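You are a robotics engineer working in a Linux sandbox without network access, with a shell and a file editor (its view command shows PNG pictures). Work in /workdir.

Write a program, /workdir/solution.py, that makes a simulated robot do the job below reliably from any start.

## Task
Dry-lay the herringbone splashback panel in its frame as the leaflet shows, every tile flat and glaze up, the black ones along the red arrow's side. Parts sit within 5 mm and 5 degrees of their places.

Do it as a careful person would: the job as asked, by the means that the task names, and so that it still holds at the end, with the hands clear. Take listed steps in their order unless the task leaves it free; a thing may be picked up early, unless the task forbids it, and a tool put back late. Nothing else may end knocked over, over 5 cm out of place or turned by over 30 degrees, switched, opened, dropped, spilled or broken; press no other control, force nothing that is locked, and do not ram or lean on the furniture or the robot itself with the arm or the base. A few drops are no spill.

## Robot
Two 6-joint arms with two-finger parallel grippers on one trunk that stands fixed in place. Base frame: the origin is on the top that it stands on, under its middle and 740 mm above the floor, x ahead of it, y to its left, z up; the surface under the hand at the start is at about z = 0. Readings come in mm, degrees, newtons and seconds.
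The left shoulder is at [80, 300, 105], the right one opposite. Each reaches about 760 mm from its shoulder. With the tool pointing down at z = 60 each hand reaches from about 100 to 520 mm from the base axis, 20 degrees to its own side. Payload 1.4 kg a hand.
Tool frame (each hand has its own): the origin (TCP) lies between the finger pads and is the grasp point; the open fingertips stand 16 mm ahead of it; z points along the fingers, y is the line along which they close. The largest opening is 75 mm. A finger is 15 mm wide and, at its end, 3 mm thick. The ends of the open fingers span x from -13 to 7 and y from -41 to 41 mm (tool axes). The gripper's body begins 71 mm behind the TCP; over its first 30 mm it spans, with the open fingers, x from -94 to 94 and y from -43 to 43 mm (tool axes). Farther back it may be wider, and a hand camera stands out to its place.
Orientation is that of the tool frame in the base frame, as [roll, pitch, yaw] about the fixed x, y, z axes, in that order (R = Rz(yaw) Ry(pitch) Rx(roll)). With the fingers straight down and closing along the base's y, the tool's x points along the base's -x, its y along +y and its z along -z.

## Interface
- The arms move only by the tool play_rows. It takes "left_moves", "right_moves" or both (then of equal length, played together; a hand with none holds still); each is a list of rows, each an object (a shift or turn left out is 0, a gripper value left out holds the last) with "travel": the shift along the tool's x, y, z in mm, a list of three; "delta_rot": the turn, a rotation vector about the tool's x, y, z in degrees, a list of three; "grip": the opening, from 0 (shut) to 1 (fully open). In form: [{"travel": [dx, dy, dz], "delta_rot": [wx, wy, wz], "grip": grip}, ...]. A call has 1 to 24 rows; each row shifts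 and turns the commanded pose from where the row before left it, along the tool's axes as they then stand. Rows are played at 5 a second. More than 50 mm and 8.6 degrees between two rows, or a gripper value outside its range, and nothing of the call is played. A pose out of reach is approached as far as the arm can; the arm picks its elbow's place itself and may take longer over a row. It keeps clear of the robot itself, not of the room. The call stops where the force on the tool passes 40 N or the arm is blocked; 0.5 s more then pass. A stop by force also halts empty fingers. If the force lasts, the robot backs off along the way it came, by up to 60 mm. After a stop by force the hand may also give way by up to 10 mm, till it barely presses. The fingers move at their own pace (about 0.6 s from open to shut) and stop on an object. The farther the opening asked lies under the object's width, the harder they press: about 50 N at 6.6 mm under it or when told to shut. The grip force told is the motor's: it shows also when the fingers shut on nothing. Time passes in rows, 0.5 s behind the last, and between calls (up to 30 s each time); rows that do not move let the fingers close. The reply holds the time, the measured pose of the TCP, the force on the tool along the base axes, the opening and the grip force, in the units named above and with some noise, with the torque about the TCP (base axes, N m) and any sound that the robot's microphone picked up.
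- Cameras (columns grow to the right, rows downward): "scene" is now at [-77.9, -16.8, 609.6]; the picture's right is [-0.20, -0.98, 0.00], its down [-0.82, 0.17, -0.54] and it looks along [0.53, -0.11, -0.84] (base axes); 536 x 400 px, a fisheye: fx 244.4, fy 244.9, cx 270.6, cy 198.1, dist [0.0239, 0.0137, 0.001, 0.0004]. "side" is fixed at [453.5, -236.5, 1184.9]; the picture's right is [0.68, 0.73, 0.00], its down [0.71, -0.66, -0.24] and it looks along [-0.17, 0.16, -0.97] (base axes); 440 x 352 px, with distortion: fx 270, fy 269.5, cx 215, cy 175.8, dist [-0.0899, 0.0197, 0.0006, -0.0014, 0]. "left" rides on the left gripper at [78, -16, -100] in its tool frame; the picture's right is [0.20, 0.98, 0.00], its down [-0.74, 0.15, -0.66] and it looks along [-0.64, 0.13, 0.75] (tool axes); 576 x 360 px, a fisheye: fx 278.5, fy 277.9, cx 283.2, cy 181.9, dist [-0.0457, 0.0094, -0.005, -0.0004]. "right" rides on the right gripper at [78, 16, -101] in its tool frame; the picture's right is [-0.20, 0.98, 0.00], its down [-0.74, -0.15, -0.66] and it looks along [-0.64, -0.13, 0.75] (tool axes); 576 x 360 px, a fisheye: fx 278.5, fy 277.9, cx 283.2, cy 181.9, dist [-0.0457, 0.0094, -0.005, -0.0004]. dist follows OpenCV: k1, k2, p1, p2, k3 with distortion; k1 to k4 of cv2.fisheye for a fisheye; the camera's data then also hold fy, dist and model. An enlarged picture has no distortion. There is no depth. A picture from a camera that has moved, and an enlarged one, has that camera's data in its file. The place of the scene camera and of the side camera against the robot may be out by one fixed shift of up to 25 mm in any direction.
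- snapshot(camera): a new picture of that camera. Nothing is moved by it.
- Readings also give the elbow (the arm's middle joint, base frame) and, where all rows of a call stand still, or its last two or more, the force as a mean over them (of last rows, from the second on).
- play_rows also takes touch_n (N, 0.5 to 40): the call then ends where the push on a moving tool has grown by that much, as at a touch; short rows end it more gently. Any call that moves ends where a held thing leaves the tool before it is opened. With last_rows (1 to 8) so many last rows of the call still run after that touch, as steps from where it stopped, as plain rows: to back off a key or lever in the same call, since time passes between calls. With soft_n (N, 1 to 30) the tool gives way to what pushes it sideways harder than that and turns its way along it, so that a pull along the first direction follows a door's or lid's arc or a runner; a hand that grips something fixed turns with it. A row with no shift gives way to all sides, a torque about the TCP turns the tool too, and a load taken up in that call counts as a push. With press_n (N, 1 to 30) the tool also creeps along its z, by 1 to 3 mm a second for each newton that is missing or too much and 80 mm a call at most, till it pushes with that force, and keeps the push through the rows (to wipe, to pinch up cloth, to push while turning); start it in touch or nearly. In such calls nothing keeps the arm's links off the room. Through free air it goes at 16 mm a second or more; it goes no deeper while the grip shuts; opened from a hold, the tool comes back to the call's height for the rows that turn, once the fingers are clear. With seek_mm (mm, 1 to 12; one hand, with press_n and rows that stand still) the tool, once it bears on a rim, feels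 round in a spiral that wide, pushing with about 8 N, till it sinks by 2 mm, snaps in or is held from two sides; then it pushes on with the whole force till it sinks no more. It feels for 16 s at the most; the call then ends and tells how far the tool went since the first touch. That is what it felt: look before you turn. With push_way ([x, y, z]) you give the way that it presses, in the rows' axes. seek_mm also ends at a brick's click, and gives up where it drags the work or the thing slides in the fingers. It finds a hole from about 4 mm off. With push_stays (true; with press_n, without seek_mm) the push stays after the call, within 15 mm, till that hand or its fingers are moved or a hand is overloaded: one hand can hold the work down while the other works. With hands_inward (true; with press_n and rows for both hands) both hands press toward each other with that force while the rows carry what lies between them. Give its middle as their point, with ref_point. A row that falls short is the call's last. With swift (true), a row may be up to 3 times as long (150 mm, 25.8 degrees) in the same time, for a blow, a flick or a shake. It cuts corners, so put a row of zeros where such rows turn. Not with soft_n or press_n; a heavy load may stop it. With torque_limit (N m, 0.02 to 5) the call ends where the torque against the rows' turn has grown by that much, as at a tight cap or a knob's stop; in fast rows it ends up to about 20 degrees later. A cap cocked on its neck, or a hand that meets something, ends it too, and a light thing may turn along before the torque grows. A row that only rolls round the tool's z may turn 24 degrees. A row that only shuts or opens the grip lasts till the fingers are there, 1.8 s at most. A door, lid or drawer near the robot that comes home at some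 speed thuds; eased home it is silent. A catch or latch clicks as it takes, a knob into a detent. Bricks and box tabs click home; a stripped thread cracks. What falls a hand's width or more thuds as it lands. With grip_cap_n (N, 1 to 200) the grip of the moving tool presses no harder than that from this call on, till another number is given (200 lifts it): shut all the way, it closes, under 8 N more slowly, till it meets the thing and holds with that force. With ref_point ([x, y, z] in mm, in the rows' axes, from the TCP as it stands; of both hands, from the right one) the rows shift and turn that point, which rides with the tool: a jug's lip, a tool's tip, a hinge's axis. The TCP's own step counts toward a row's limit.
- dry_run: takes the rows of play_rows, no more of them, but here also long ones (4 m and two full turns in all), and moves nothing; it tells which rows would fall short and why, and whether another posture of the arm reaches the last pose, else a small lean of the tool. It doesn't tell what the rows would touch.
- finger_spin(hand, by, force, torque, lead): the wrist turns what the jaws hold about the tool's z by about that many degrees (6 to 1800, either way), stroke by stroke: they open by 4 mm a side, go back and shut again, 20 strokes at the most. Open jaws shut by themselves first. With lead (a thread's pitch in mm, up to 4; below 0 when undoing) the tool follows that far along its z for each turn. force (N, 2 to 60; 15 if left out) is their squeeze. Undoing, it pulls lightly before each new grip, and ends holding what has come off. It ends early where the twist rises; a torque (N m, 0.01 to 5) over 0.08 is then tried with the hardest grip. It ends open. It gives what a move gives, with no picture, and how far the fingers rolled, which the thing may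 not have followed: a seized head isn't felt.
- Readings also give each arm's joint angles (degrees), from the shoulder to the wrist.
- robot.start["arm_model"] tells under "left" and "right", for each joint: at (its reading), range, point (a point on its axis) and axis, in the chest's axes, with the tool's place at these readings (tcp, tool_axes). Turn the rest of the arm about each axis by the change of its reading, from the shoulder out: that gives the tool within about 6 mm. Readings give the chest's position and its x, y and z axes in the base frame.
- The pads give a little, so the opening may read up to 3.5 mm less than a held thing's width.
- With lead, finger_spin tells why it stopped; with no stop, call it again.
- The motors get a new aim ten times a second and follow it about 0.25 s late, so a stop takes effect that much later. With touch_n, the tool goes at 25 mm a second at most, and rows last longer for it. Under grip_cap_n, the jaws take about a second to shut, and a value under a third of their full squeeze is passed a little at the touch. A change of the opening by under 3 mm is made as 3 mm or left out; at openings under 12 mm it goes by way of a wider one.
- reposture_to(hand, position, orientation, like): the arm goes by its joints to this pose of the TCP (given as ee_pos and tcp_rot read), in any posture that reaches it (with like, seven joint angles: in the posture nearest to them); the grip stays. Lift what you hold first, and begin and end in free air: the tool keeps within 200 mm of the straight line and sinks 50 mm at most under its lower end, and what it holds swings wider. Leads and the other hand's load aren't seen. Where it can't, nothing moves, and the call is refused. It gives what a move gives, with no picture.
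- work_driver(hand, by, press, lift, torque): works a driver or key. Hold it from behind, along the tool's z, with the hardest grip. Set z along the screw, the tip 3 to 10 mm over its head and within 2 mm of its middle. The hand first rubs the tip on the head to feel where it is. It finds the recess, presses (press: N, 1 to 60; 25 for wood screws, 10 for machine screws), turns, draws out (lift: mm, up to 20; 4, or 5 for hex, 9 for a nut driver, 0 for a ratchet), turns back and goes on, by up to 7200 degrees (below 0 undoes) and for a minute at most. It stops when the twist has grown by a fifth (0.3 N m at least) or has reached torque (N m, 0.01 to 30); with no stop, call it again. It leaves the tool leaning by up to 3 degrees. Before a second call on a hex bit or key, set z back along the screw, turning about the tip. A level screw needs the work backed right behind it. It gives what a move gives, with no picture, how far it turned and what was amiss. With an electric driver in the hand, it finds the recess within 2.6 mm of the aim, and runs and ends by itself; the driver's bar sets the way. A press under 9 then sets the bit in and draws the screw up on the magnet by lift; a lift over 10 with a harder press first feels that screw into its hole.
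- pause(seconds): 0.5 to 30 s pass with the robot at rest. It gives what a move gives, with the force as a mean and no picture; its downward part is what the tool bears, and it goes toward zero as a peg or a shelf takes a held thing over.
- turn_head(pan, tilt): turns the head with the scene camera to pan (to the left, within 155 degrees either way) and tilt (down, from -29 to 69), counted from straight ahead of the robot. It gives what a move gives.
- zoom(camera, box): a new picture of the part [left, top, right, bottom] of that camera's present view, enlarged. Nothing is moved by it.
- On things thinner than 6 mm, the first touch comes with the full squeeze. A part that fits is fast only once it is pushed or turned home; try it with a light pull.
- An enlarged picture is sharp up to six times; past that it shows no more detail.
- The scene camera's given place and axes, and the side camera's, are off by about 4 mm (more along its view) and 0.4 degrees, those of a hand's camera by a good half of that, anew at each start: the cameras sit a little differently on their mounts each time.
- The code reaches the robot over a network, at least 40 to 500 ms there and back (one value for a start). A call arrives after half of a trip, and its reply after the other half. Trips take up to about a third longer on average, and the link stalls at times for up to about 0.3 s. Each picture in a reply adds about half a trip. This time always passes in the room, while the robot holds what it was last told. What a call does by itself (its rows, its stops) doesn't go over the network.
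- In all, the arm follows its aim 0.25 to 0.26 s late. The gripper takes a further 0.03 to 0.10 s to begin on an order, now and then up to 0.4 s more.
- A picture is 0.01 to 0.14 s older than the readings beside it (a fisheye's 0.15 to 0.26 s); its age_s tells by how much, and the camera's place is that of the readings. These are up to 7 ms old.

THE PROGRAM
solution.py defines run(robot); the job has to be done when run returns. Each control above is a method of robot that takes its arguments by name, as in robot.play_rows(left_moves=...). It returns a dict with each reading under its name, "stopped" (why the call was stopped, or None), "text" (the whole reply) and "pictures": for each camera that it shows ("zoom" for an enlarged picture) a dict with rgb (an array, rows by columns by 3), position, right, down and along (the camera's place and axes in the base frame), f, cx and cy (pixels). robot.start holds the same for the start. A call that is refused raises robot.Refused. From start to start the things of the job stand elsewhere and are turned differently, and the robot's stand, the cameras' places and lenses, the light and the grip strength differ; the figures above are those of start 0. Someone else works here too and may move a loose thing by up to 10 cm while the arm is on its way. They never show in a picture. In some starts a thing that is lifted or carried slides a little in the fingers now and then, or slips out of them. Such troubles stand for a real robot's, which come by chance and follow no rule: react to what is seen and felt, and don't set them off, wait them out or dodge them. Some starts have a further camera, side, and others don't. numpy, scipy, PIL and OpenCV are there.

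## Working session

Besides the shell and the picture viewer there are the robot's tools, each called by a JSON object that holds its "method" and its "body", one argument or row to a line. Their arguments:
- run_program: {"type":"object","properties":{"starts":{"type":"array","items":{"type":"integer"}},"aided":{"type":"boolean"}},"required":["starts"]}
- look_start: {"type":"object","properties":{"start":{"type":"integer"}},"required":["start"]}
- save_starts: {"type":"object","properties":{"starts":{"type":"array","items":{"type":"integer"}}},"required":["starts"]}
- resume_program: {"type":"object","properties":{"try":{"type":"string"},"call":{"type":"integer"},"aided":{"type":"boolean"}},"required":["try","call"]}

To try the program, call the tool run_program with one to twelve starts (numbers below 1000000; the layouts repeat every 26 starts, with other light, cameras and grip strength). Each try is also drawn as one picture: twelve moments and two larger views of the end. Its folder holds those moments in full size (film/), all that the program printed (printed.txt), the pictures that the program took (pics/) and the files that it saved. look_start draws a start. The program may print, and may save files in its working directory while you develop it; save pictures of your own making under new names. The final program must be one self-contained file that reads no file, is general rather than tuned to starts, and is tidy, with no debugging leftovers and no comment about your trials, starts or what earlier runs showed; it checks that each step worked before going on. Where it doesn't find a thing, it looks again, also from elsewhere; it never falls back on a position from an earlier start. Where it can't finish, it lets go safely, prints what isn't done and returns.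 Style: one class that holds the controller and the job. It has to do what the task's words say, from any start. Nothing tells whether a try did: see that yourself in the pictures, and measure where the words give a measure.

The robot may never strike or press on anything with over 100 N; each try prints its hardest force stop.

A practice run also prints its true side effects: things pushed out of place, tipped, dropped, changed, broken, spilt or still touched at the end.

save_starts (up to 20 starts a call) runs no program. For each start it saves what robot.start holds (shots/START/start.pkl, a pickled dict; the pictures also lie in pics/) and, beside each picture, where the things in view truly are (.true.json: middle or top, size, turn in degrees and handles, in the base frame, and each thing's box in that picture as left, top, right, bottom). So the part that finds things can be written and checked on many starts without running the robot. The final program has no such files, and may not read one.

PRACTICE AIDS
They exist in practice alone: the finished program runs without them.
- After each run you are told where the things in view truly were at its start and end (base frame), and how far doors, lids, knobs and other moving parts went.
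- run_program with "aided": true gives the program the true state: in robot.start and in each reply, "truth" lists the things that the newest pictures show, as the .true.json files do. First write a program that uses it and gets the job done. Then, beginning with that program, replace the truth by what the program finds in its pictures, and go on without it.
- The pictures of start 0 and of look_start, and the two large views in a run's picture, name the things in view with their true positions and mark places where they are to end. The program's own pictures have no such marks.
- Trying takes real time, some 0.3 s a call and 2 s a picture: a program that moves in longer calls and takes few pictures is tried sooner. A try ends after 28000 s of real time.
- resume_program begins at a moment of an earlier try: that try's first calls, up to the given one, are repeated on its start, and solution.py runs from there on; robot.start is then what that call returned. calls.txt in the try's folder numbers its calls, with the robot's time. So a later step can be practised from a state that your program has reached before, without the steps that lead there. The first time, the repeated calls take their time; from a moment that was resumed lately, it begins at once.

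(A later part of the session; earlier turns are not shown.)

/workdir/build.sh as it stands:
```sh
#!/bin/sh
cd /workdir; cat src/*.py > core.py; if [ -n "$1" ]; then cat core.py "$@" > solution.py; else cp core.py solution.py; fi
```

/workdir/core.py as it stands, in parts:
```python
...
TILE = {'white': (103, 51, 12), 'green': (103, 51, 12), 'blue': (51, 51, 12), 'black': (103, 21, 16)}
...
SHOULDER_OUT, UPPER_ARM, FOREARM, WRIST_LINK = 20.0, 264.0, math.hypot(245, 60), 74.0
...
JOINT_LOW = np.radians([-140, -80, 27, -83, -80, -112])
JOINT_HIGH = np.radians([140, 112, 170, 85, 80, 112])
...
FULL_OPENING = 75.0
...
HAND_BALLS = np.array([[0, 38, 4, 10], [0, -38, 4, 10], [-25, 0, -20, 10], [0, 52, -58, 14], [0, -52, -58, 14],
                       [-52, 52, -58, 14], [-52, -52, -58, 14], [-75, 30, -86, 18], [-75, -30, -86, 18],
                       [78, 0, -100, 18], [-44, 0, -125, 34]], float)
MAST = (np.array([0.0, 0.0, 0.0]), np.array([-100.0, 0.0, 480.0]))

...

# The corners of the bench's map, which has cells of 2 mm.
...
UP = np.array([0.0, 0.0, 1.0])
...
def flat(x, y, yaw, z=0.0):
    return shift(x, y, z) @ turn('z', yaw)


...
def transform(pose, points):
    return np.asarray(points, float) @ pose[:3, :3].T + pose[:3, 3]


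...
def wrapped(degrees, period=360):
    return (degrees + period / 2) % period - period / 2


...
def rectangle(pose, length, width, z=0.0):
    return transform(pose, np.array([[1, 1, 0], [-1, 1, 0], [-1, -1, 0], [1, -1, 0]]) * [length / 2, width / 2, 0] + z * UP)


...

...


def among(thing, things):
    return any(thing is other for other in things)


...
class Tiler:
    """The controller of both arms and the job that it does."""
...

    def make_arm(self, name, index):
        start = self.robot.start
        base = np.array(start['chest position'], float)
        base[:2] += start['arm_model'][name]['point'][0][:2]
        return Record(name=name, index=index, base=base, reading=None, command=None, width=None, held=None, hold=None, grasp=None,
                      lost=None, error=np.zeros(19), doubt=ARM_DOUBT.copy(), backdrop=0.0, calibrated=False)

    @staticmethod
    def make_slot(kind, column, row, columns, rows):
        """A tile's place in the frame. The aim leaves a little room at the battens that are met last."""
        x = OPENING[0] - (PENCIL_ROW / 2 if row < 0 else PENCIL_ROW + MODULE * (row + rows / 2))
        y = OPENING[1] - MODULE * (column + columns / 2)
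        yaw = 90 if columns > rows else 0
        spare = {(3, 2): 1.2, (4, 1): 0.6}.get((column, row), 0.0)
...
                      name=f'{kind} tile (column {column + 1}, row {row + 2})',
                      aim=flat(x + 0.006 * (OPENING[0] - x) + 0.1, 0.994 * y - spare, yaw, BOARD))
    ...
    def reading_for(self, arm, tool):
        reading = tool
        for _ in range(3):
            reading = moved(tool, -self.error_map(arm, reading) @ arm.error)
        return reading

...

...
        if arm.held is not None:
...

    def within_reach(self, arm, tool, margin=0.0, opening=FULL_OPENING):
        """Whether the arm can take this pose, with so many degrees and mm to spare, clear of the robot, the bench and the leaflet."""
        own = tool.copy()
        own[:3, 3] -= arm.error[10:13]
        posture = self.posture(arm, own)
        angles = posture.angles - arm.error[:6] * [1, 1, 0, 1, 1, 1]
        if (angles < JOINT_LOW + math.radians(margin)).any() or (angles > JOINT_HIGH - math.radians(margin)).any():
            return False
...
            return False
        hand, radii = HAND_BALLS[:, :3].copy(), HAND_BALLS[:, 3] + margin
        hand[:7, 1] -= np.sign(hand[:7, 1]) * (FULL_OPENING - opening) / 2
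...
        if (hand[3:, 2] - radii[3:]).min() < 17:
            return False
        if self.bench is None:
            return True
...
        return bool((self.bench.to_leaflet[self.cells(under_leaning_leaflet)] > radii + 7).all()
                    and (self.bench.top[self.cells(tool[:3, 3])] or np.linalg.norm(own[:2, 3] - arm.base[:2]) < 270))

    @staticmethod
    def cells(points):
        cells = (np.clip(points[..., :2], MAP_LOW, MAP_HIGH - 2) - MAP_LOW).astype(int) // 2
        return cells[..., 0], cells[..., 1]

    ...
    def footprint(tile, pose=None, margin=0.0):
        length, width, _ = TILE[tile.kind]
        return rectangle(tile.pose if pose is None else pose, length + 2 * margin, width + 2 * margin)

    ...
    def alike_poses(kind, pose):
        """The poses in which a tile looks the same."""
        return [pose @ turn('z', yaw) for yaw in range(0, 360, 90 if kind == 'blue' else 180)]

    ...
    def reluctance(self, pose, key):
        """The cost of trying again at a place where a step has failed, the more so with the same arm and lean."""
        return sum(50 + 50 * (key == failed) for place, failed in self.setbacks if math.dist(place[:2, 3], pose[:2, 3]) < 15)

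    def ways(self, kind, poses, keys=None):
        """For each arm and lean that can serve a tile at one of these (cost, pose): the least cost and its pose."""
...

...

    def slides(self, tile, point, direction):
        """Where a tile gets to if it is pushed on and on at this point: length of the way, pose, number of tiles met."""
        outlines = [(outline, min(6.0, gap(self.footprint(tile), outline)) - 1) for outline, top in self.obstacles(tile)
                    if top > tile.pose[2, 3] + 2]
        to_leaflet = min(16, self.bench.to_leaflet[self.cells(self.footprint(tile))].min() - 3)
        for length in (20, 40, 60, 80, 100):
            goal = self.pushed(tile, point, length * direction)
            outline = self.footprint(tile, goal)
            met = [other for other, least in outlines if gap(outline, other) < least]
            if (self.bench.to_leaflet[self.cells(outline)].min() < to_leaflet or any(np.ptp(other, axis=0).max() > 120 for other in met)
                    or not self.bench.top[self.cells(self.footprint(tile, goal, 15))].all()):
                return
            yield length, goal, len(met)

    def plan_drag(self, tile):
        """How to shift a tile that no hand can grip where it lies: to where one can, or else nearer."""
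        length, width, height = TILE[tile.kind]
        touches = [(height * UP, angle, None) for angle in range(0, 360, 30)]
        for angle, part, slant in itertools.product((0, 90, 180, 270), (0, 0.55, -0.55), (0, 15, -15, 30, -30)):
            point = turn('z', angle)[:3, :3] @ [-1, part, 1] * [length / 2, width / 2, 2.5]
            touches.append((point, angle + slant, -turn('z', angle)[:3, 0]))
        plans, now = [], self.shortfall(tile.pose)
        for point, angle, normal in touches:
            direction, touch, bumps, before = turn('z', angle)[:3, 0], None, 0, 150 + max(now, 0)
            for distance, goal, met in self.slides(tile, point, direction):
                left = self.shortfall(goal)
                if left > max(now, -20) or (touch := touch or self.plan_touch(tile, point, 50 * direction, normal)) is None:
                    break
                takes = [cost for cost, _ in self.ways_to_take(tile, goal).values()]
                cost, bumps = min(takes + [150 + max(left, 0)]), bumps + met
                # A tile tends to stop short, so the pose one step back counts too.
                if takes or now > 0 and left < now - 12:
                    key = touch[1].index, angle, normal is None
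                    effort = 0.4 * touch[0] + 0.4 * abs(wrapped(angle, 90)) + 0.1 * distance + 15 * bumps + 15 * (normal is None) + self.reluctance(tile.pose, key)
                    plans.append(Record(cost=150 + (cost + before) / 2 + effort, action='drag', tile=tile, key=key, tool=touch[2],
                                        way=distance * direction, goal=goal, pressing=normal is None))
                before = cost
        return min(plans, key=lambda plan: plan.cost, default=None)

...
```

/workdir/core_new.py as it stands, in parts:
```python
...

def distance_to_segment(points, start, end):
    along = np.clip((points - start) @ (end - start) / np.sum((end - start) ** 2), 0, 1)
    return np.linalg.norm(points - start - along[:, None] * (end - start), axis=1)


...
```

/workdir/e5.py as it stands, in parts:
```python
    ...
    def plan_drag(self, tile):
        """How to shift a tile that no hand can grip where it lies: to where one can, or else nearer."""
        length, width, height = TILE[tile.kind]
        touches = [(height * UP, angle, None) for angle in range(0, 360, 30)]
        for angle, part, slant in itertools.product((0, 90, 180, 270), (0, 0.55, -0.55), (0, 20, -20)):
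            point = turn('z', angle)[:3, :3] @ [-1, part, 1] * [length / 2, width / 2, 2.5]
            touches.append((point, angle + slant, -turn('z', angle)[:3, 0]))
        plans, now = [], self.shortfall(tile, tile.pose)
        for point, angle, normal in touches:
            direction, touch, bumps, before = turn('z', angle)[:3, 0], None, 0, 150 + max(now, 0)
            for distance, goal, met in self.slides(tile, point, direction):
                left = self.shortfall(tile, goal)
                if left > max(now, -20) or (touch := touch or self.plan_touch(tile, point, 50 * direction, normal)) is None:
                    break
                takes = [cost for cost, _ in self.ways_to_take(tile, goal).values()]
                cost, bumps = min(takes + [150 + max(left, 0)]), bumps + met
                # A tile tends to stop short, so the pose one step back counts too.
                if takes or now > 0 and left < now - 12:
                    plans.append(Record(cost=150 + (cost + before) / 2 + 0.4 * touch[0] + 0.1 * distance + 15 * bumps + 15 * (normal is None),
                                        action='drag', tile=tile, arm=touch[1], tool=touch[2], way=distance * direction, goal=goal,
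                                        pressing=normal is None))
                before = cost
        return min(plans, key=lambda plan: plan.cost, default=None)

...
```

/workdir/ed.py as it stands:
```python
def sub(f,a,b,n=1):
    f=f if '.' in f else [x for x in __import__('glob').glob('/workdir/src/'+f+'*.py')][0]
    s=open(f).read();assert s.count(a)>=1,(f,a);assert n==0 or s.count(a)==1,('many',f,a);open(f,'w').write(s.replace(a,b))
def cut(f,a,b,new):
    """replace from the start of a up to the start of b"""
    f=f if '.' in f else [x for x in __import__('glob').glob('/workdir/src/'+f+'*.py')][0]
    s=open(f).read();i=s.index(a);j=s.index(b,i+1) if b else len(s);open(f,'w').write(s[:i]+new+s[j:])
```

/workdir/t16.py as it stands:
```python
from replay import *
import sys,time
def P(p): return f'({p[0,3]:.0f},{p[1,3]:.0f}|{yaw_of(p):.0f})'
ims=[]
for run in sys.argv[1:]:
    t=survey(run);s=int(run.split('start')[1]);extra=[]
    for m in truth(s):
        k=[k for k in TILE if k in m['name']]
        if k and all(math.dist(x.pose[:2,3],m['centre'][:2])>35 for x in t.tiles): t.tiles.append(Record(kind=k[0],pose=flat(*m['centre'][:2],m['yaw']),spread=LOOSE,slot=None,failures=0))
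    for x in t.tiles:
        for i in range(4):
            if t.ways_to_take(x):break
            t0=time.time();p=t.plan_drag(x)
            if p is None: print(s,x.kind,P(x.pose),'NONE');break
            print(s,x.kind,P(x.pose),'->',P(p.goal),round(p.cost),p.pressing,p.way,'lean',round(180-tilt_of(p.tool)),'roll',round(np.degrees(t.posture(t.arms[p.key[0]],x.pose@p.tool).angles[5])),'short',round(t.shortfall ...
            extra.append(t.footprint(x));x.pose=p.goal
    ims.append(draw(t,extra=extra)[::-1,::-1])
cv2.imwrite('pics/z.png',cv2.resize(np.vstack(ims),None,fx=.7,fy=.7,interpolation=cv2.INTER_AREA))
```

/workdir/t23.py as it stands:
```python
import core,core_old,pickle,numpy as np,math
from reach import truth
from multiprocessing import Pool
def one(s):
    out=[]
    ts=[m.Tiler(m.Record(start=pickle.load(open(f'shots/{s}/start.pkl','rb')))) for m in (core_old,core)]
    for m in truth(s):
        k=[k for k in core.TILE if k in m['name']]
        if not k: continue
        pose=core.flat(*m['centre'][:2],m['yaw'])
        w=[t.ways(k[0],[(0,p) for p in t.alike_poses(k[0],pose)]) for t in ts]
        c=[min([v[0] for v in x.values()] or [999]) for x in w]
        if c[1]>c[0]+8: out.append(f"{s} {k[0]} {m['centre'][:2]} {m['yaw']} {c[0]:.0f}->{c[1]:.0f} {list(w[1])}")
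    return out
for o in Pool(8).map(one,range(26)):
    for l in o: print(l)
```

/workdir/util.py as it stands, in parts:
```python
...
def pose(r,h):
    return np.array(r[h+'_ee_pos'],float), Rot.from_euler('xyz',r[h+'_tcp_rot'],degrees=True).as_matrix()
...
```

```bash
cd /workdir && python - <<'E'
from ed import *
sub('a',"MOTOR = len(HAND_BALLS) - 1\n","")
sub('a',"MAST = (np.array([0.0, 0.0, 0.0]), np.array([-100.0, 0.0, 480.0]))\n","""MAST = (np.array([0.0, 0.0, 0.0]), np.array([-100.0, 0.0, 480.0]))

# What the robot itself keeps apart. Balls (x, y, z, radius) on a finger and on the hand; rods (two ends, radius) of its body.
GUARDED_FINGER = np.array([[-3, 0, 11, 5], [-36, 6, -27, 10], [3, 15, -45, 7], [-68, 3, -82, 27]], float)
GUARDED_HAND = np.array([[86, 18, -114, 8], [-46, 0, -154, 63]], float)
GUARDED_BASE = [([0, 0, 0], [0, 0, 100], 67), ([0, 69, 35], [0, -69, 35], 50)]
GUARDED_MAST = [([38, 0, 0], [-147, 0, 480], 29), ([-5, 0, 0], [-5, 0, 75], 49)]
""")
cut('a',"def distance_to_segment(","def among(",'''def room_between(balls, rods):
    """The least room between these balls (x, y, z, radius) and these rods (two ends, radius)."""
    starts, ends, radii = (np.array(column, float) for column in zip(*rods))
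    offsets, spans = balls[:, None, :3] - starts, ends - starts
    along = np.clip((offsets * spans).sum(-1) / (spans ** 2).sum(-1), 0, 1)
    return (np.linalg.norm(offsets - along[..., None] * spans, axis=-1) - balls[:, 3:] - radii).min()


''')
cut('b',"    def within_reach(self","    @staticmethod\n    def cells(",'''    def room_to_body(self, arm, tool, chain, opening):
        """How near the arm and its load come to the limit that the robot keeps round its own body."""
        shoulder, elbow, hinge, _ = chain
        finger = GUARDED_FINGER + [0, opening / 2, 0, 0]
        hand = np.vstack([finger, finger * [1, -1, 1, 1], GUARDED_HAND * [1, -np.sign(arm.base[1]), 1, 1]])
        if arm.held is not None:
            hand = np.vstack([hand, np.c_[rectangle(arm.hold, *TILE[arm.held.kind][:2]), [-8] * 4]])
        hand[:, :3] = transform(tool, hand[:, :3])
        own, other = ([(base * [1, 1, 0] + start, base * [1, 1, 0] + end, radius) for start, end, radius in GUARDED_BASE]
                      for base in (arm.base, self.arms[1 - arm.index].base))
        other.append((other[0][1], other[0][1] + UPPER_ARM * UP, 53))
        forearm = np.c_[np.linspace(hinge, elbow, 4), [42] * 4]
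        return min(room_between(hand, own + [(shoulder, elbow, 53)]), room_between(np.vstack([hand, forearm]), other + GUARDED_MAST))

    def within_reach(self, arm, tool, margin=0.0, opening=FULL_OPENING):
        """Whether the arm can take this pose, with so many degrees and mm to spare, clear of the robot, the bench and the leaflet."""
        own = tool.copy()
        own[:3, 3] -= arm.error[10:13]
        posture = self.posture(arm, own)
        angles = posture.angles - arm.error[:6] * [1, 1, 0, 1, 1, 1]
        if (angles < JOINT_LOW + math.radians(margin)).any() or (angles > JOINT_HIGH - math.radians(margin)).any():
            return False
        if self.room_to_body(arm, self.reading_for(arm, tool), posture.chain, opening) < margin:
            return False
        hand, radii = HAND_BALLS[:, :3].copy(), HAND_BALLS[:, 3] + margin
        hand[:7, 1] -= np.sign(hand[:7, 1]) * (FULL_OPENING - opening) / 2
        hand = transform(tool, hand)
        if (hand[3:, 2] - radii[3:]).min() < 17:
            return False
        if self.bench is None:
            return True
        _, elbow, hinge, wrist = posture.chain + arm.error[10:13]
        load = np.zeros((0, 3)) if arm.held is None else self.footprint(arm.held, tool @ arm.hold)
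        balls = np.vstack([hand, wrist, hinge, (hinge + elbow) / 2, elbow, load])
        radii = np.r_[radii, np.add([38, 40, 35, 40] + [5] * len(load), margin)]
        under_leaning_leaflet = balls - 0.2 * balls[:, 2:] * self.frame.pose[:3, 0]
        return bool((self.bench.to_leaflet[self.cells(under_leaning_leaflet)] > radii + 7).all()
                    and (self.bench.top[self.cells(tool[:3, 3])] or np.linalg.norm(own[:2, 3] - arm.base[:2]) < 270))

''')
cut('e',"    def shortfall(self","    def slides(self",'''    def shortfall(self, pose):
        """How far a tile lies beyond the circle within which a hand can grip it however it is turned."""
        return min(math.dist(pose[:2, 3], arm.base[:2]) for arm in self.arms) - 485

''')
sub('e',"self.shortfall(tile, tile.pose)","self.shortfall(tile.pose)")
sub('e',"self.shortfall(tile, goal)","self.shortfall(goal)")
sub('e',"(0, 0.55, -0.55), (0, 20, -20)):","(0, 0.55, -0.55), (0, 15, -15, 30, -30)):")
sub('e',"effort = 0.4 * touch[0] +","effort = 0.4 * touch[0] + 0.4 * abs(wrapped(angle, 90)) +")
sub('e',"return sum(30 + 60 * (key == failed)","return sum(50 + 50 * (key == failed)")
sub('t16.py',"round(t.shortfall(x,x.pose)),round(t.shortfall(x,p.goal))","round(t.shortfall(x.pose)),round(t.shortfall(p.goal))")
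sub('t16.py',"t.posture(p.arm,","t.posture(t.arms[p.key[0]],")
E
./build.sh; python - <<'E'
import pickle,time
from core import *
t=Tiler(Record(start=pickle.load(open('shots/20/start.pkl','rb'))))
D=[d for r in ('029_start20','029_start18') for d in pickle.load(open(f'runs/{r}/dry.pkl','rb'))]
t0=time.time();ok=np.array([t.within_reach(t.arms[d[0]],d[1],1,d[3]) for d in D]);print((time.time()-t0)/len(D)*1e3,'ms')
Y=np.array(['no clear' in d[2] for d in D]);print(len(D),Y.sum(),'false accept',(Y&ok).sum(),'false refuse',(~Y&~ok).sum())
for nm,k,x,y,a in (('25',"green",101,161,13),('24','black',87,-150,20),('16','white',1,153,-8),('2','white',131,-186,-55),('23','green',362,589,-70),('4slot','green',183,-304,90),('19','black',130,385,80)):
    print(nm,{key:round(v[0]) for key,v in t.ways(k,[(0,p) for p in t.alike_poses(k,flat(x,y,a,9.4*('slot' in nm)))]).items()})
E
python t23.py; grep -B12 "did not get down" runs/028_start23/log.txt | grep "^pick\|!!" | cut -c1-150 | awk '/^pick/{c=0}{c++; if(c<3)print}'
```

```text
0.5366750999733254 ms
2700 883 false accept 47 false refuse 131
25 {}
24 {(0, 0): 2, (0, 10): 14, (0, -10): 17, (0, -20): 32, (0, 30): 33, (0, -30): 48, (0, 38): 42, (1, 0): 0, (1, 10): 11, (1, -10): 16, (1, 20): 22, (1, -20): 31, (1, -30): 47}
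16 {(0, 0): 0, (0, 10): 11, (0, -10): 16, (0, 20): 22, (1, 10): 11, (1, 20): 22}
2 {}
23 {(0, 0): 0, (0, 10): 11, (0, -10): 16, (0, 20): 22, (0, -20): 34, (0, 30): 33, (0, -30): 49, (0, 38): 42}
4slot {(0, 38): 42, (1, 0): 0, (1, -10): 16, (1, 20): 23, (1, -20): 32, (1, -30): 47}
19 {(0, -20): 31, (0, -30): 46}
2 white [131.0, -186.0] -55.0 0->999 []
13 white [126.0, -424.0] 45.0 0->999 []
19 black [130.0, 385.0] 80.0 15->31 [(0, -20), (0, -30)]
19 white [203.0, -369.0] -2.0 0->15 [(1, -10), (1, -20), (1, -30)]
24 white [-125.0, 38.0] 147.0 22->35 [(0, 30), (0, 38)]
25 green [100.0, 163.0] 13.0 0->999 []
pick 681 left green(36.4,443.5,0.0|158.2) (36.4,443.5,0.0|158.2) 0
   !! 686 None [('left hand out of reach, ', "row 2 (row 2: the arm would meet the robot's body; short by 3.0 mm and 0.0 degrees)")]
pick 697 left green(36.2,444.3,0.0|158.0) (36.2,444.3,0.0|158.0) 10
   !! 702 None [('left hand out of reach, ', "row 2 (row 2: the arm would meet the robot's body; short by 4.0 mm and 0.0 degrees)")]
pick 712 left green(35.7,444.6,0.0|158.0) (35.7,444.6,0.0|158.0) -10
pick 731 left green(36.7,443.9,0.0|158.0) (36.7,443.9,0.0|158.0) 0
   !! 735 None [('left hand out of reach, ', "row 3 (row 3: the arm would meet the robot's body; short by 4.0 mm and 0.0 degrees)")]
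```

```bash
cd /workdir && ls && wc -l src/*.py && cat build.sh && cat src/a*.py
```

```text
ba.py
body.pkl
build.sh
core.py
core_new.py
core_old.py
dbg.py
dev.py
dev_survey.py
dryR.pkl
e1.py
e2.py
e3.py
e4.py
e5.py
e6.py
e7.py
ed.py
fits.pkl
kin.py
lg.sh
log.txt
m1.py
m2.py
meas.py
montage.py
off.py
pics
reach.py
replay.py
runs
shots
simplan.py
solution.py
src
src_ctx3
start0
t1.py
t10.py
t11.py
t12.py
t13.py
t14.py
t15.py
t16.py
t17.py
t18.py
t19.py
t2.pkl
t2.py
t20.py
t21.py
t22.py
t23.py
t24.py
t25.py
t26.py
t27.py
t28.py
t29.py
t3.py
t4.py
t5.py
t6.py
t7.py
t8.py
t9.py
tile.py
util.py
vis.py
x1.py
x2.py
x3.py
x4.py
   209 src/a_head.py
   250 src/b_motion.py
   329 src/c_vision.py
   348 src/d_map.py
   200 src/e_plan.py
   398 src/f_job.py
  1734 total
#!/bin/sh
cd /workdir; cat src/*.py > core.py; if [ -n "$1" ]; then cat core.py "$@" > solution.py; else cp core.py solution.py; fi
"""Dry-lays the herringbone splashback panel in its frame, tile by tile in the leaflet's order.

The scene camera maps the bench. Every pick and every placing is then guided by the hand's own camera,
which fits the outlines of the tiles and of the frame and so also learns the arm's error.
Lengths are in mm. Poses are 4 x 4 matrices; a "change" is a shift and a rotation vector in the outer axes.
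A step that fails raises RuntimeError, after which the bench is looked over again.
"""
import itertools
import math
from types import SimpleNamespace as Record

import cv2
import numpy as np
from scipy.linalg import block_diag
from scipy.optimize import linprog
from scipy.spatial.transform import Rotation

# Tiles: length, width and height. A tile's origin is the middle of its underside, its x runs along its length.
TILE = {'white': (103, 51, 12), 'green': (103, 51, 12), 'blue': (51, 51, 12), 'black': (103, 21, 16)}
# Their glaze: half length, half width, radius of its upper edge.
GLAZE = {'white': (50.6, 24.65, 0.6), 'green': (50.6, 24.65, 0.6), 'blue': (24.65, 24.65, 0.6), 'black': (50.3, 9.3, 4.5)}

# The frame: its origin is on the bench under its middle, its x points to the red arrow.
OPENING = np.array([115.0, 156.0])
BATTEN, BOARD, BATTEN_TOP = 20.0, 9.4, 15.6
MODULE, PENCIL_ROW = 52.0, 22.0

# The leaflet's steps: kind, first column (from the left), first row (from the black row, which is -1), columns, rows.
LEAFLET = [
    [('black', 0, -1, 2, 1), ('black', 2, -1, 2, 1), ('black', 4, -1, 2, 1)],
    [('blue', 0, 0, 1, 1), ('white', 0, 1, 1, 2), ('white', 1, 0, 1, 2), ('blue', 2, 0, 1, 1)],
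    [('green', 3, 0, 2, 1), ('green', 2, 1, 2, 1), ('green', 1, 2, 2, 1), ('green', 0, 3, 2, 1)],
    [('white', 3, 2, 1, 2), ('white', 4, 1, 1, 2), ('white', 5, 0, 1, 2)],
    [('blue', 2, 3, 1, 1), ('blue', 5, 2, 1, 1), ('green', 4, 3, 2, 1)],
]

# The arm: swing, shoulder, elbow, wrist pitch, wrist tilt, roll.
SHOULDER_OUT, UPPER_ARM, FOREARM, WRIST_LINK = 20.0, 264.0, math.hypot(245, 60), 74.0
FOREARM_BEND = math.atan2(60, 245)
WRIST_IN_TOOL = np.array([-44.0, 0.0, -166.3])
JOINT_LOW = np.radians([-140, -80, 27, -83, -80, -112])
JOINT_HIGH = np.radians([140, 112, 170, 85, 80, 112])

# The hand, in tool axes; a finger's y counts from its pad.
FULL_OPENING = 75.0
TIP_AHEAD, TIP_HALF_LENGTH, TIP_THICKNESS = 16.0, 7.0, 3.6
TIP_CORNER = np.array([7.2, 1.8, 16.0])
FINGER_HULLS = [np.array([[x, y, z] for x, y, z in part], float) for part in (
    [(8, -.5, 16), (8, 3.5, 16), (-9, -.5, 16), (-9, 3.5, 16), (9, -.5, 0), (9, 7, 0), (-17, -.5, 0), (-17, 7, 0)],
    [(9, -.5, 0), (9, 7, 0), (-17, -.5, 0), (10, -.5, -52), (8, 28, -48), (-60, -.5, -52), (8, 28, -70), (-60, 28, -70)])]
SHUT_FINGERS = np.vstack([np.linspace([x0, 3.5 * side, 16], [x1, 26 * side, -48], 33) for x0, x1 in ((8, 9), (-9, -52)) for side in (1, -1)])
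BODY_HULL = np.array(list(itertools.product((3, -94), (-46, 46), (-68, -100))), float)
HAND_BALLS = np.array([[0, 38, 4, 10], [0, -38, 4, 10], [-25, 0, -20, 10], [0, 52, -58, 14], [0, -52, -58, 14],
                       [-52, 52, -58, 14], [-52, -52, -58, 14], [-75, 30, -86, 18], [-75, -30, -86, 18],
                       [78, 0, -100, 18], [-44, 0, -125, 34]], float)
MAST = (np.array([0.0, 0.0, 0.0]), np.array([-100.0, 0.0, 480.0]))

# What the robot itself keeps apart. Balls (x, y, z, radius) on a finger and on the hand; rods (two ends, radius) of its body.
GUARDED_FINGER = np.array([[-3, 0, 11, 5], [-36, 6, -27, 10], [3, 15, -45, 7], [-68, 3, -82, 27]], float)
GUARDED_HAND = np.array([[86, 18, -114, 8], [-46, 0, -154, 63]], float)
GUARDED_BASE = [([0, 0, 0], [0, 0, 100], 67), ([0, 69, 35], [0, -69, 35], 50)]
GUARDED_MAST = [([38, 0, 0], [-147, 0, 480], 29), ([-5, 0, 0], [-5, 0, 75], 49)]

# The corners of the bench's map, which has cells of 2 mm.
MAP_LOW, MAP_HIGH = np.array([-300, -1000]), np.array([860, 1000])

WOOD = np.array([165.0, 126.0, 86.0])
LEANS = (0, 10, -10, 20, -20, 30, -30, 38)
GRIP_DEPTH = {'white': 4.5, 'green': 4.5, 'blue': 4.5, 'black': 8.0}
HOVER = 42.0
STEPS_PER_PLACE = 16
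UP = np.array([0.0, 0.0, 1.0])
CUBE = np.array(list(itertools.product((-1, 1), repeat=3)), float)


def make_pose(rotation, position=(0, 0, 0)):
    pose = np.eye(4)
    pose[:3, :3], pose[:3, 3] = rotation, position
    return pose


def shift(x, y, z=0.0):
    return make_pose(np.eye(3), (x, y, z))


def turn(axis, degrees):
    return make_pose(cv2.Rodrigues(np.eye(3)['xyz'.index(axis)] * math.radians(degrees))[0])


def flat(x, y, yaw, z=0.0):
    return shift(x, y, z) @ turn('z', yaw)


def inverse(pose):
    return make_pose(pose[:3, :3].T, -pose[:3, :3].T @ pose[:3, 3])


def transform(pose, points):
    return np.asarray(points, float) @ pose[:3, :3].T + pose[:3, 3]


def moved(pose, change):
    change = np.asarray(change, float)
    return make_pose(cv2.Rodrigues(change[3:])[0] @ pose[:3, :3], pose[:3, 3] + change[:3])


def change_between(start, end):
    return np.r_[end[:3, 3] - start[:3, 3], Rotation.from_matrix(end[:3, :3] @ start[:3, :3].T).as_rotvec()]


def size_of(change):
    """How far a change moves the ends of a tile."""
    return math.hypot(np.linalg.norm(change[:3]), 45 * np.linalg.norm(change[3:]))


def yaw_of(pose):
    """The direction that is square to the pose's y, in degrees: a tile's length, or the way a hand faces."""
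    return math.degrees(math.atan2(-pose[0, 1], pose[1, 1]))


def tilt_of(pose):
    return math.degrees(math.acos(min(1.0, pose[2, 2])))


def wrapped(degrees, period=360):
    return (degrees + period / 2) % period - period / 2


def spread(across, up, tilt, yaw):
    """Standard deviations of a change, from mm and degrees."""
    return np.array([across, across, up, *np.radians([tilt, tilt, yaw])])


def rectangle(pose, length, width, z=0.0):
    return transform(pose, np.array([[1, 1, 0], [-1, 1, 0], [-1, -1, 0], [1, -1, 0]]) * [length / 2, width / 2, 0] + z * UP)


def gap(one, other):
    """Room between two convex outlines seen from above; below zero where they overlap."""
    sides = np.vstack([np.roll(outline[:, :2], 1, 0) - outline[:, :2] for outline in (one, other)])
    normals = sides[:, ::-1] * [1, -1] / (np.linalg.norm(sides, axis=1, keepdims=True) + 1e-9)
    a, b = one[:, :2] @ normals.T, other[:, :2] @ normals.T
    return max((a.min(0) - b.max(0)).max(), (b.min(0) - a.max(0)).max())


def room_between(balls, rods):
    """The least room between these balls (x, y, z, radius) and these rods (two ends, radius)."""
    starts, ends, radii = (np.array(column, float) for column in zip(*rods))
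    offsets, spans = balls[:, None, :3] - starts, ends - starts
    along = np.clip((offsets * spans).sum(-1) / (spans ** 2).sum(-1), 0, 1)
    return (np.linalg.norm(offsets - along[..., None] * spans, axis=-1) - balls[:, 3:] - radii).min()


def among(thing, things):
    return any(thing is other for other in things)


def ramp(values, low, high):
    return np.clip((values - low) / (high - low), 0, 1)


# How well the pose of a thing is known before a look, along its own axes.
FIXED = spread(0.002, 0.002, 0.0005, 0.0005)
LOOSE = spread(4, 0.005, 0.005, 2)
LAID = spread(1.2, 0.005, 0.005, 0.8)
HELD = np.array([1.5, 0.7, 0.5, *np.radians([0.5, 0.6, 0.8])])
ASKEW = spread(4, 6, 8, 4)
PERCHED = spread(3, 1.5, 1.5, 2)
# The parts of an arm's error: six joint offsets, four sags, the base's shift, and what is left at the present pose.
ARM_DOUBT = np.diag(np.r_[np.radians([1, 1, 1, 2.5, 2.5, 2.5, 0.7, 0.7, 0.7, 0.7]), 14, 14, 1.5, spread(2, 1.5, 0.9, 0.9)] ** 2)


class Tiler:
    """The controller of both arms and the job that it does."""

    def __init__(self, robot):
        self.robot = robot
        self.arms = [self.make_arm('left', 0), self.make_arm('right', 1)]
        self.take_readings(robot.start)
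        for arm in self.arms:
            arm.command = arm.reading
            arm.mount = inverse(arm.reading) @ self.camera_pose(robot.start['pictures'][arm.name])
            arm.lens = arm.mount
        self.scene_pose = self.camera_pose(robot.start['pictures']['scene'])
        self.scene_correction = np.eye(4)
        self.frame = None
        self.bench = None
        self.park_swings = itertools.cycle((68, 105, 35))
        self.tiles = []
        self.setbacks = []
        self.slots = [self.make_slot(*entry) for step in LEAFLET for entry in step]

    def make_arm(self, name, index):
        start = self.robot.start
        base = np.array(start['chest position'], float)
        base[:2] += start['arm_model'][name]['point'][0][:2]
        return Record(name=name, index=index, base=base, reading=None, command=None, width=None, held=None, hold=None, grasp=None,
                      lost=None, error=np.zeros(19), doubt=ARM_DOUBT.copy(), backdrop=0.0, calibrated=False)

    @staticmethod
    def make_slot(kind, column, row, columns, rows):
        """A tile's place in the frame. The aim leaves a little room at the battens that are met last."""
        x = OPENING[0] - (PENCIL_ROW / 2 if row < 0 else PENCIL_ROW + MODULE * (row + rows / 2))
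        y = OPENING[1] - MODULE * (column + columns / 2)
        yaw = 90 if columns > rows else 0
        spare = {(3, 2): 1.2, (4, 1): 0.6}.get((column, row), 0.0)
        return Record(kind=kind, place=flat(x, y, yaw, BOARD), tile=None, steps=0, widened=0, nudges=0,
                      name=f'{kind} tile (column {column + 1}, row {row + 2})',
                      aim=flat(x + 0.006 * (OPENING[0] - x) + 0.1, 0.994 * y - spare, yaw, BOARD))
```

```bash
cd /workdir && cat src/b*.py
```

```text
    # ---------------------------------------------------------------- kinematics

    @staticmethod
    def posture(arm, tool):
        """Joint angles and joint places for a tool pose, as near as the arm can stretch."""
        wrist = tool[:3, 3] + tool[:3, :3] @ WRIST_IN_TOOL
        swing = math.atan2(wrist[1] - arm.base[1], wrist[0] - arm.base[0])
        out, across = np.array([math.cos(swing), math.sin(swing), 0]), np.array([-math.sin(swing), math.cos(swing), 0])
        pitch = math.atan2(out @ tool[:3, 2], tool[2, 2]) % (2 * math.pi)
        sideways = across @ tool[:3, :3]
        shoulder = arm.base + SHOULDER_OUT * out
        hinge = wrist - WRIST_LINK * (math.sin(pitch) * out + math.cos(pitch) * UP)
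        ahead, above = (hinge - shoulder) @ out, hinge[2] - shoulder[2]
        bend = math.acos(max(-1, min(1, (ahead ** 2 + above ** 2 - UPPER_ARM ** 2 - FOREARM ** 2) / (2 * UPPER_ARM * FOREARM))))
        lift = math.atan2(ahead, above) - math.atan2(FOREARM * math.sin(bend), UPPER_ARM + FOREARM * math.cos(bend))
        elbow = shoulder + UPPER_ARM * (math.sin(lift) * out + math.cos(lift) * UP)
        angles = np.array([swing, lift, bend + FOREARM_BEND, pitch - lift - bend - FOREARM_BEND,
                           -math.asin(max(-1, min(1, sideways[2]))), math.atan2(sideways[0], sideways[1])])
        return Record(angles=angles, pitch=pitch, out=out, across=across, chain=np.array([shoulder, elbow, hinge, wrist]))

    def error_map(self, arm, tool):
        """The matrix that turns the parts of the arm's error into a change of the tool's pose."""
        posture = self.posture(arm, tool)
        shoulder, elbow, hinge, wrist = posture.chain
        tilt_axis = math.cos(posture.pitch) * posture.out - math.sin(posture.pitch) * UP
        axes = np.array([UP, posture.across, posture.across, posture.across, tilt_axis, tool[:3, 2]])
        levers = tool[:3, 3] - np.array([arm.base, shoulder, elbow, hinge, wrist, wrist])
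        joints = np.vstack([np.cross(axes, levers).T, axes.T])
        loads = [(wrist - shoulder) @ posture.out / 400, (wrist - elbow) @ posture.out / 250,
                 math.sin(posture.pitch), math.sin(posture.angles[4])]
        return np.hstack([joints, joints[:, 1:5] * loads, np.eye(6)[:, :3], np.eye(6)])

    def true_pose(self, arm):
        return moved(arm.reading, self.error_map(arm, arm.reading) @ arm.error)

    def reading_for(self, arm, tool):
        reading = tool
        for _ in range(3):
            reading = moved(tool, -self.error_map(arm, reading) @ arm.error)
        return reading

    def learn_error(self, arm, change, covariance):
        """Kalman update from a picture which moved the tool's estimate by this change."""
        to_pose = self.error_map(arm, arm.reading)
        before = to_pose @ arm.doubt @ to_pose.T
        gain = arm.doubt @ to_pose.T @ np.linalg.inv(before)
        arm.error = arm.error + gain @ change
        arm.doubt = arm.doubt - gain @ (before - covariance) @ gain.T
        arm.doubt[13:, 13:] += np.diag(spread(0.5, 0.4, 0.25, 0.25) ** 2)

    def take_readings(self, reply):
        for arm in self.arms:
            reading = make_pose(Rotation.from_euler('xyz', reply[arm.name + '_tcp_rot'], degrees=True).as_matrix(),
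                                reply[arm.name + '_ee_pos'])
            if arm.reading is not None:
                way = change_between(arm.reading, reading)
                kept = np.r_[np.ones(13), np.full(6, math.exp(-np.linalg.norm(way[:3]) / 250 - np.linalg.norm(way[3:]) / 1.2))]
                arm.error = arm.error * kept
                arm.doubt = arm.doubt * np.outer(kept, kept)
                arm.doubt[13:, 13:] += np.diag(spread(2, 1.5, 0.9, 0.9) ** 2) * (1 - kept[-1] ** 2)
            arm.reading, arm.width = reading, reply[arm.name + '_width']

    def room_to_body(self, arm, tool, chain, opening):
        """How near the arm and its load come to the limit that the robot keeps round its own body."""
        shoulder, elbow, hinge, _ = chain
        finger = GUARDED_FINGER + [0, opening / 2, 0, 0]
        hand = np.vstack([finger, finger * [1, -1, 1, 1], GUARDED_HAND * [1, -np.sign(arm.base[1]), 1, 1]])
        if arm.held is not None:
            hand = np.vstack([hand, np.c_[rectangle(arm.hold, *TILE[arm.held.kind][:2]), [-8] * 4]])
        hand[:, :3] = transform(tool, hand[:, :3])
        own, other = ([(base * [1, 1, 0] + start, base * [1, 1, 0] + end, radius) for start, end, radius in GUARDED_BASE]
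                      for base in (arm.base, self.arms[1 - arm.index].base))
        other.append((other[0][1], other[0][1] + UPPER_ARM * UP, 53))
        forearm = np.c_[np.linspace(hinge, elbow, 4), [42] * 4]
        return min(room_between(hand, own + [(shoulder, elbow, 53)]), room_between(np.vstack([hand, forearm]), other + GUARDED_MAST))

    def within_reach(self, arm, tool, margin=0.0, opening=FULL_OPENING):
        """Whether the arm can take this pose, with so many degrees and mm to spare, clear of the robot, the bench and the leaflet."""
        own = tool.copy()
        own[:3, 3] -= arm.error[10:13]
        posture = self.posture(arm, own)
        angles = posture.angles - arm.error[:6] * [1, 1, 0, 1, 1, 1]
        if (angles < JOINT_LOW + math.radians(margin)).any() or (angles > JOINT_HIGH - math.radians(margin)).any():
            return False
        if self.room_to_body(arm, self.reading_for(arm, tool), posture.chain, opening) < margin:
            return False
        hand, radii = HAND_BALLS[:, :3].copy(), HAND_BALLS[:, 3] + margin
        hand[:7, 1] -= np.sign(hand[:7, 1]) * (FULL_OPENING - opening) / 2
        hand = transform(tool, hand)
        if (hand[3:, 2] - radii[3:]).min() < 17:
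            return False
        if self.bench is None:
            return True
        _, elbow, hinge, wrist = posture.chain + arm.error[10:13]
        load = np.zeros((0, 3)) if arm.held is None else self.footprint(arm.held, tool @ arm.hold)
        balls = np.vstack([hand, wrist, hinge, (hinge + elbow) / 2, elbow, load])
        radii = np.r_[radii, np.add([38, 40, 35, 40] + [5] * len(load), margin)]
        under_leaning_leaflet = balls - 0.2 * balls[:, 2:] * self.frame.pose[:3, 0]
        return bool((self.bench.to_leaflet[self.cells(under_leaning_leaflet)] > radii + 7).all()
                    and (self.bench.top[self.cells(tool[:3, 3])] or np.linalg.norm(own[:2, 3] - arm.base[:2]) < 270))

    @staticmethod
    def cells(points):
        cells = (np.clip(points[..., :2], MAP_LOW, MAP_HIGH - 2) - MAP_LOW).astype(int) // 2
        return cells[..., 0], cells[..., 1]

    @staticmethod
    def about_base(arm, swing, radius, z, facing=0.0, lean=0.0):
        """A tool pose in the arm's own terms; a positive lean points the fingers the way the hand faces."""
        return flat(*arm.base[:2], swing) @ flat(radius, 0, facing, z) @ turn('y', 180 - lean)

    def route(self, arm, start, goal, opening, leeway):
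        """Poses that lead round the arm's base from start to goal, drawing in where needed; so many of them may be unsafe."""
        def terms(tool):
            x, y = tool[:2, 3] - arm.base[:2]
            swing = math.degrees(math.atan2(y, x))
            rest = change_between(turn('y', 180), turn('z', -yaw_of(tool)) @ tool)[3:]
            return np.r_[swing, math.hypot(x, y), tool[2, 3], wrapped(yaw_of(tool) - swing), np.degrees(rest)]

        def leg(a, b):
            way = np.abs(b - a)
            length = math.hypot(math.radians(way[0]) * max(a[1], b[1]), way[1], way[2])
            count = math.ceil(max(length / 32, (abs(b[0] - a[0] + b[3] - a[3]) + way[4:].sum()) / 7, way[3] / 10, way[0] / 7, 1))
            return [flat(*arm.base[:2], c[0]) @ flat(c[1], 0, c[3], c[2]) @ moved(turn('y', 180), np.r_[0, 0, 0, np.radians(c[4:])])
                    for c in np.linspace(a, b, count + 1)[1:]]

        first, last = terms(start), terms(goal)
        choices = [[first, last]]
        for radius in (max(first[1], last[1]), min(first[1], last[1]), 400, 330, 260, 200):
            for upright in (False, True) if arm.held is None else (False,):
                stops = [np.r_[end[0], radius, end[2:4], end[4:] * (not upright)] for end in (first, last)]
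                choices.append([first, *stops, last])
        best, fewest = None, math.inf
        for stops in choices:
            poses = [pose for a, b in zip(stops, stops[1:]) if np.abs(a - b).max() > 0.01 for pose in leg(a, b)] or [goal]
            faults = sum(not self.within_reach(arm, pose, -2, opening) for pose in poses)
            if faults < fewest:
                best, fewest = poses, faults
            if faults == 0:
                break
        if fewest > leeway:
            raise RuntimeError(f'no free way for the {arm.name} arm')
        return best

    # ---------------------------------------------------------------- moving

    def play(self, arm, commands, opening=None):
        """Sends the arm through these commanded poses; tells whether it got through them all."""
        for first in range(0, len(commands), 24):
            rows = []
            for command in commands[first:first + 24]:
                row = change_between(np.eye(4), inverse(arm.command) @ command)
                rows.append({'travel': row[:3].tolist(), 'delta_rot': np.degrees(row[3:]).tolist()})
                if opening is not None:
                    rows[-1]['grip'] = min(1.0, opening / FULL_OPENING)
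                arm.command = command
            try:
                reply = self.robot.play_rows(**{arm.name + '_moves': rows})
            except self.robot.Refused as refusal:
                arm.command = arm.reading
                raise RuntimeError(f'a move was refused: {refusal}')
            self.take_readings(reply)
            through = not reply['stopped'] and not any('out of reach' in key for key in reply)
            if not through:
                arm.command = arm.reading
            if arm.held is not None and opening is None and arm.width < TILE[arm.held.kind][1] - 6:
                self.lose(arm, self.let_go(arm))
                raise RuntimeError('the tile slipped out of the fingers')
            if not through:
                return False
        return True

    def move_by(self, arm, change, step=15.0, opening=None):
        """A straight move of the command, in rows of about this length."""
        change = np.asarray(change, float)
        count = math.ceil(max(np.linalg.norm(change[:3]) / step, np.linalg.norm(change[3:]) / 0.08, 1))
        return self.play(arm, [moved(arm.command, change * (i + 1) / count) for i in range(count)], opening)

    def move_to(self, arm, goal, step=15.0, opening=None):
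        """A straight move through free air."""
        done = self.move_by(arm, change_between(arm.command, self.reading_for(arm, goal)), step, opening)
        if size_of(change_between(arm.command, arm.reading)) > 7:
            arm.command = arm.reading
        return done

    def travel(self, arm, goal, opening=None, leeway=2):
        """A longer move through free air, with the other arm out of the way."""
        for _ in range(3):
            poses = self.route(arm, self.true_pose(arm), goal, arm.width if opening is None else opening, leeway)
            commands = [self.reading_for(arm, pose) for pose in poses]
            lead = change_between(arm.command, commands[0])
            if np.linalg.norm(lead[:3]) > 45 or np.linalg.norm(lead[3:]) > 0.14:
                commands.insert(0, moved(arm.command, lead / 2))
            self.play(arm, commands + commands[-1:], opening)
            miss = size_of(change_between(self.true_pose(arm), goal))
            if miss > 7:
                arm.command = arm.reading
            if miss < 14:
                return
        raise RuntimeError(f'the {arm.name} arm did not get where it was sent')

    def settle(self, arm, goal, sideways, up, lead=8.0, tries=6):
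        """Creeps up on a pose by the readings, to these tolerances. The command leads by so much at most, which limits the push."""
        for attempt in range(tries + 1):
            miss = change_between(self.true_pose(arm), goal)
            near = size_of(miss * [1, 1, 0, 1, 1, 1]) < sideways and abs(miss[2]) < up
            if near or attempt == tries:
                return near
            ahead = change_between(arm.reading, moved(arm.command, miss * (0.8 if attempt else 1.0)))
            if attempt:
                ahead = np.clip(ahead, -spread(lead, lead, 3, 3), spread(lead, lead, 3, 3))
            if not self.move_by(arm, change_between(arm.command, moved(arm.reading, ahead)), 4) and attempt:
                return False

    def relax(self, arm):
        """Takes the push off the hand, so that it does not jump when it lets go."""
        lead = change_between(arm.reading, arm.command)[:3]
        excess = lead - np.clip(lead, [-2.5, -2.5, -5], [2.5, 2.5, 2])
        if np.abs(excess).max() > 1:
            self.move_by(arm, np.r_[-excess, 0, 0, 0])

    def set_opening(self, arm, opening):
        self.play(arm, [arm.command], opening)

    @staticmethod
    def raised(arm, tool, height):
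        """The pose so far above; once clear of the tiles it also draws in, as the arm reaches less far higher up."""
        out = tool[:2, 3] - arm.base[:2]
        radius = np.linalg.norm(out)
        return shift(*(-out / radius * 0.4 * max(0.0, height - 22) * ramp(radius, 380, 460)), height) @ tool

    def rise(self, arm):
        """Up to the height at which the hand and its load pass over everything."""
        tool = self.true_pose(arm)
        missing = HOVER + TIP_AHEAD + 8 - tool[2, 3]
        if missing > 6:
            self.move_by(arm, [0, 0, min(missing, 20), 0, 0, 0], 7)
            self.move_to(arm, self.raised(arm, tool, missing))

    def park(self, arm, swing=68.0):
        goal = self.about_base(arm, math.copysign(swing, arm.base[1]), 200, 110)
        if size_of(change_between(self.true_pose(arm), goal)) > 30:
            self.rise(arm)
            self.travel(arm, goal, leeway=math.inf)

    def let_go(self, arm):
        tile, arm.held = arm.held, None
        tile.pose = self.true_pose(arm) @ arm.hold
        return tile
```

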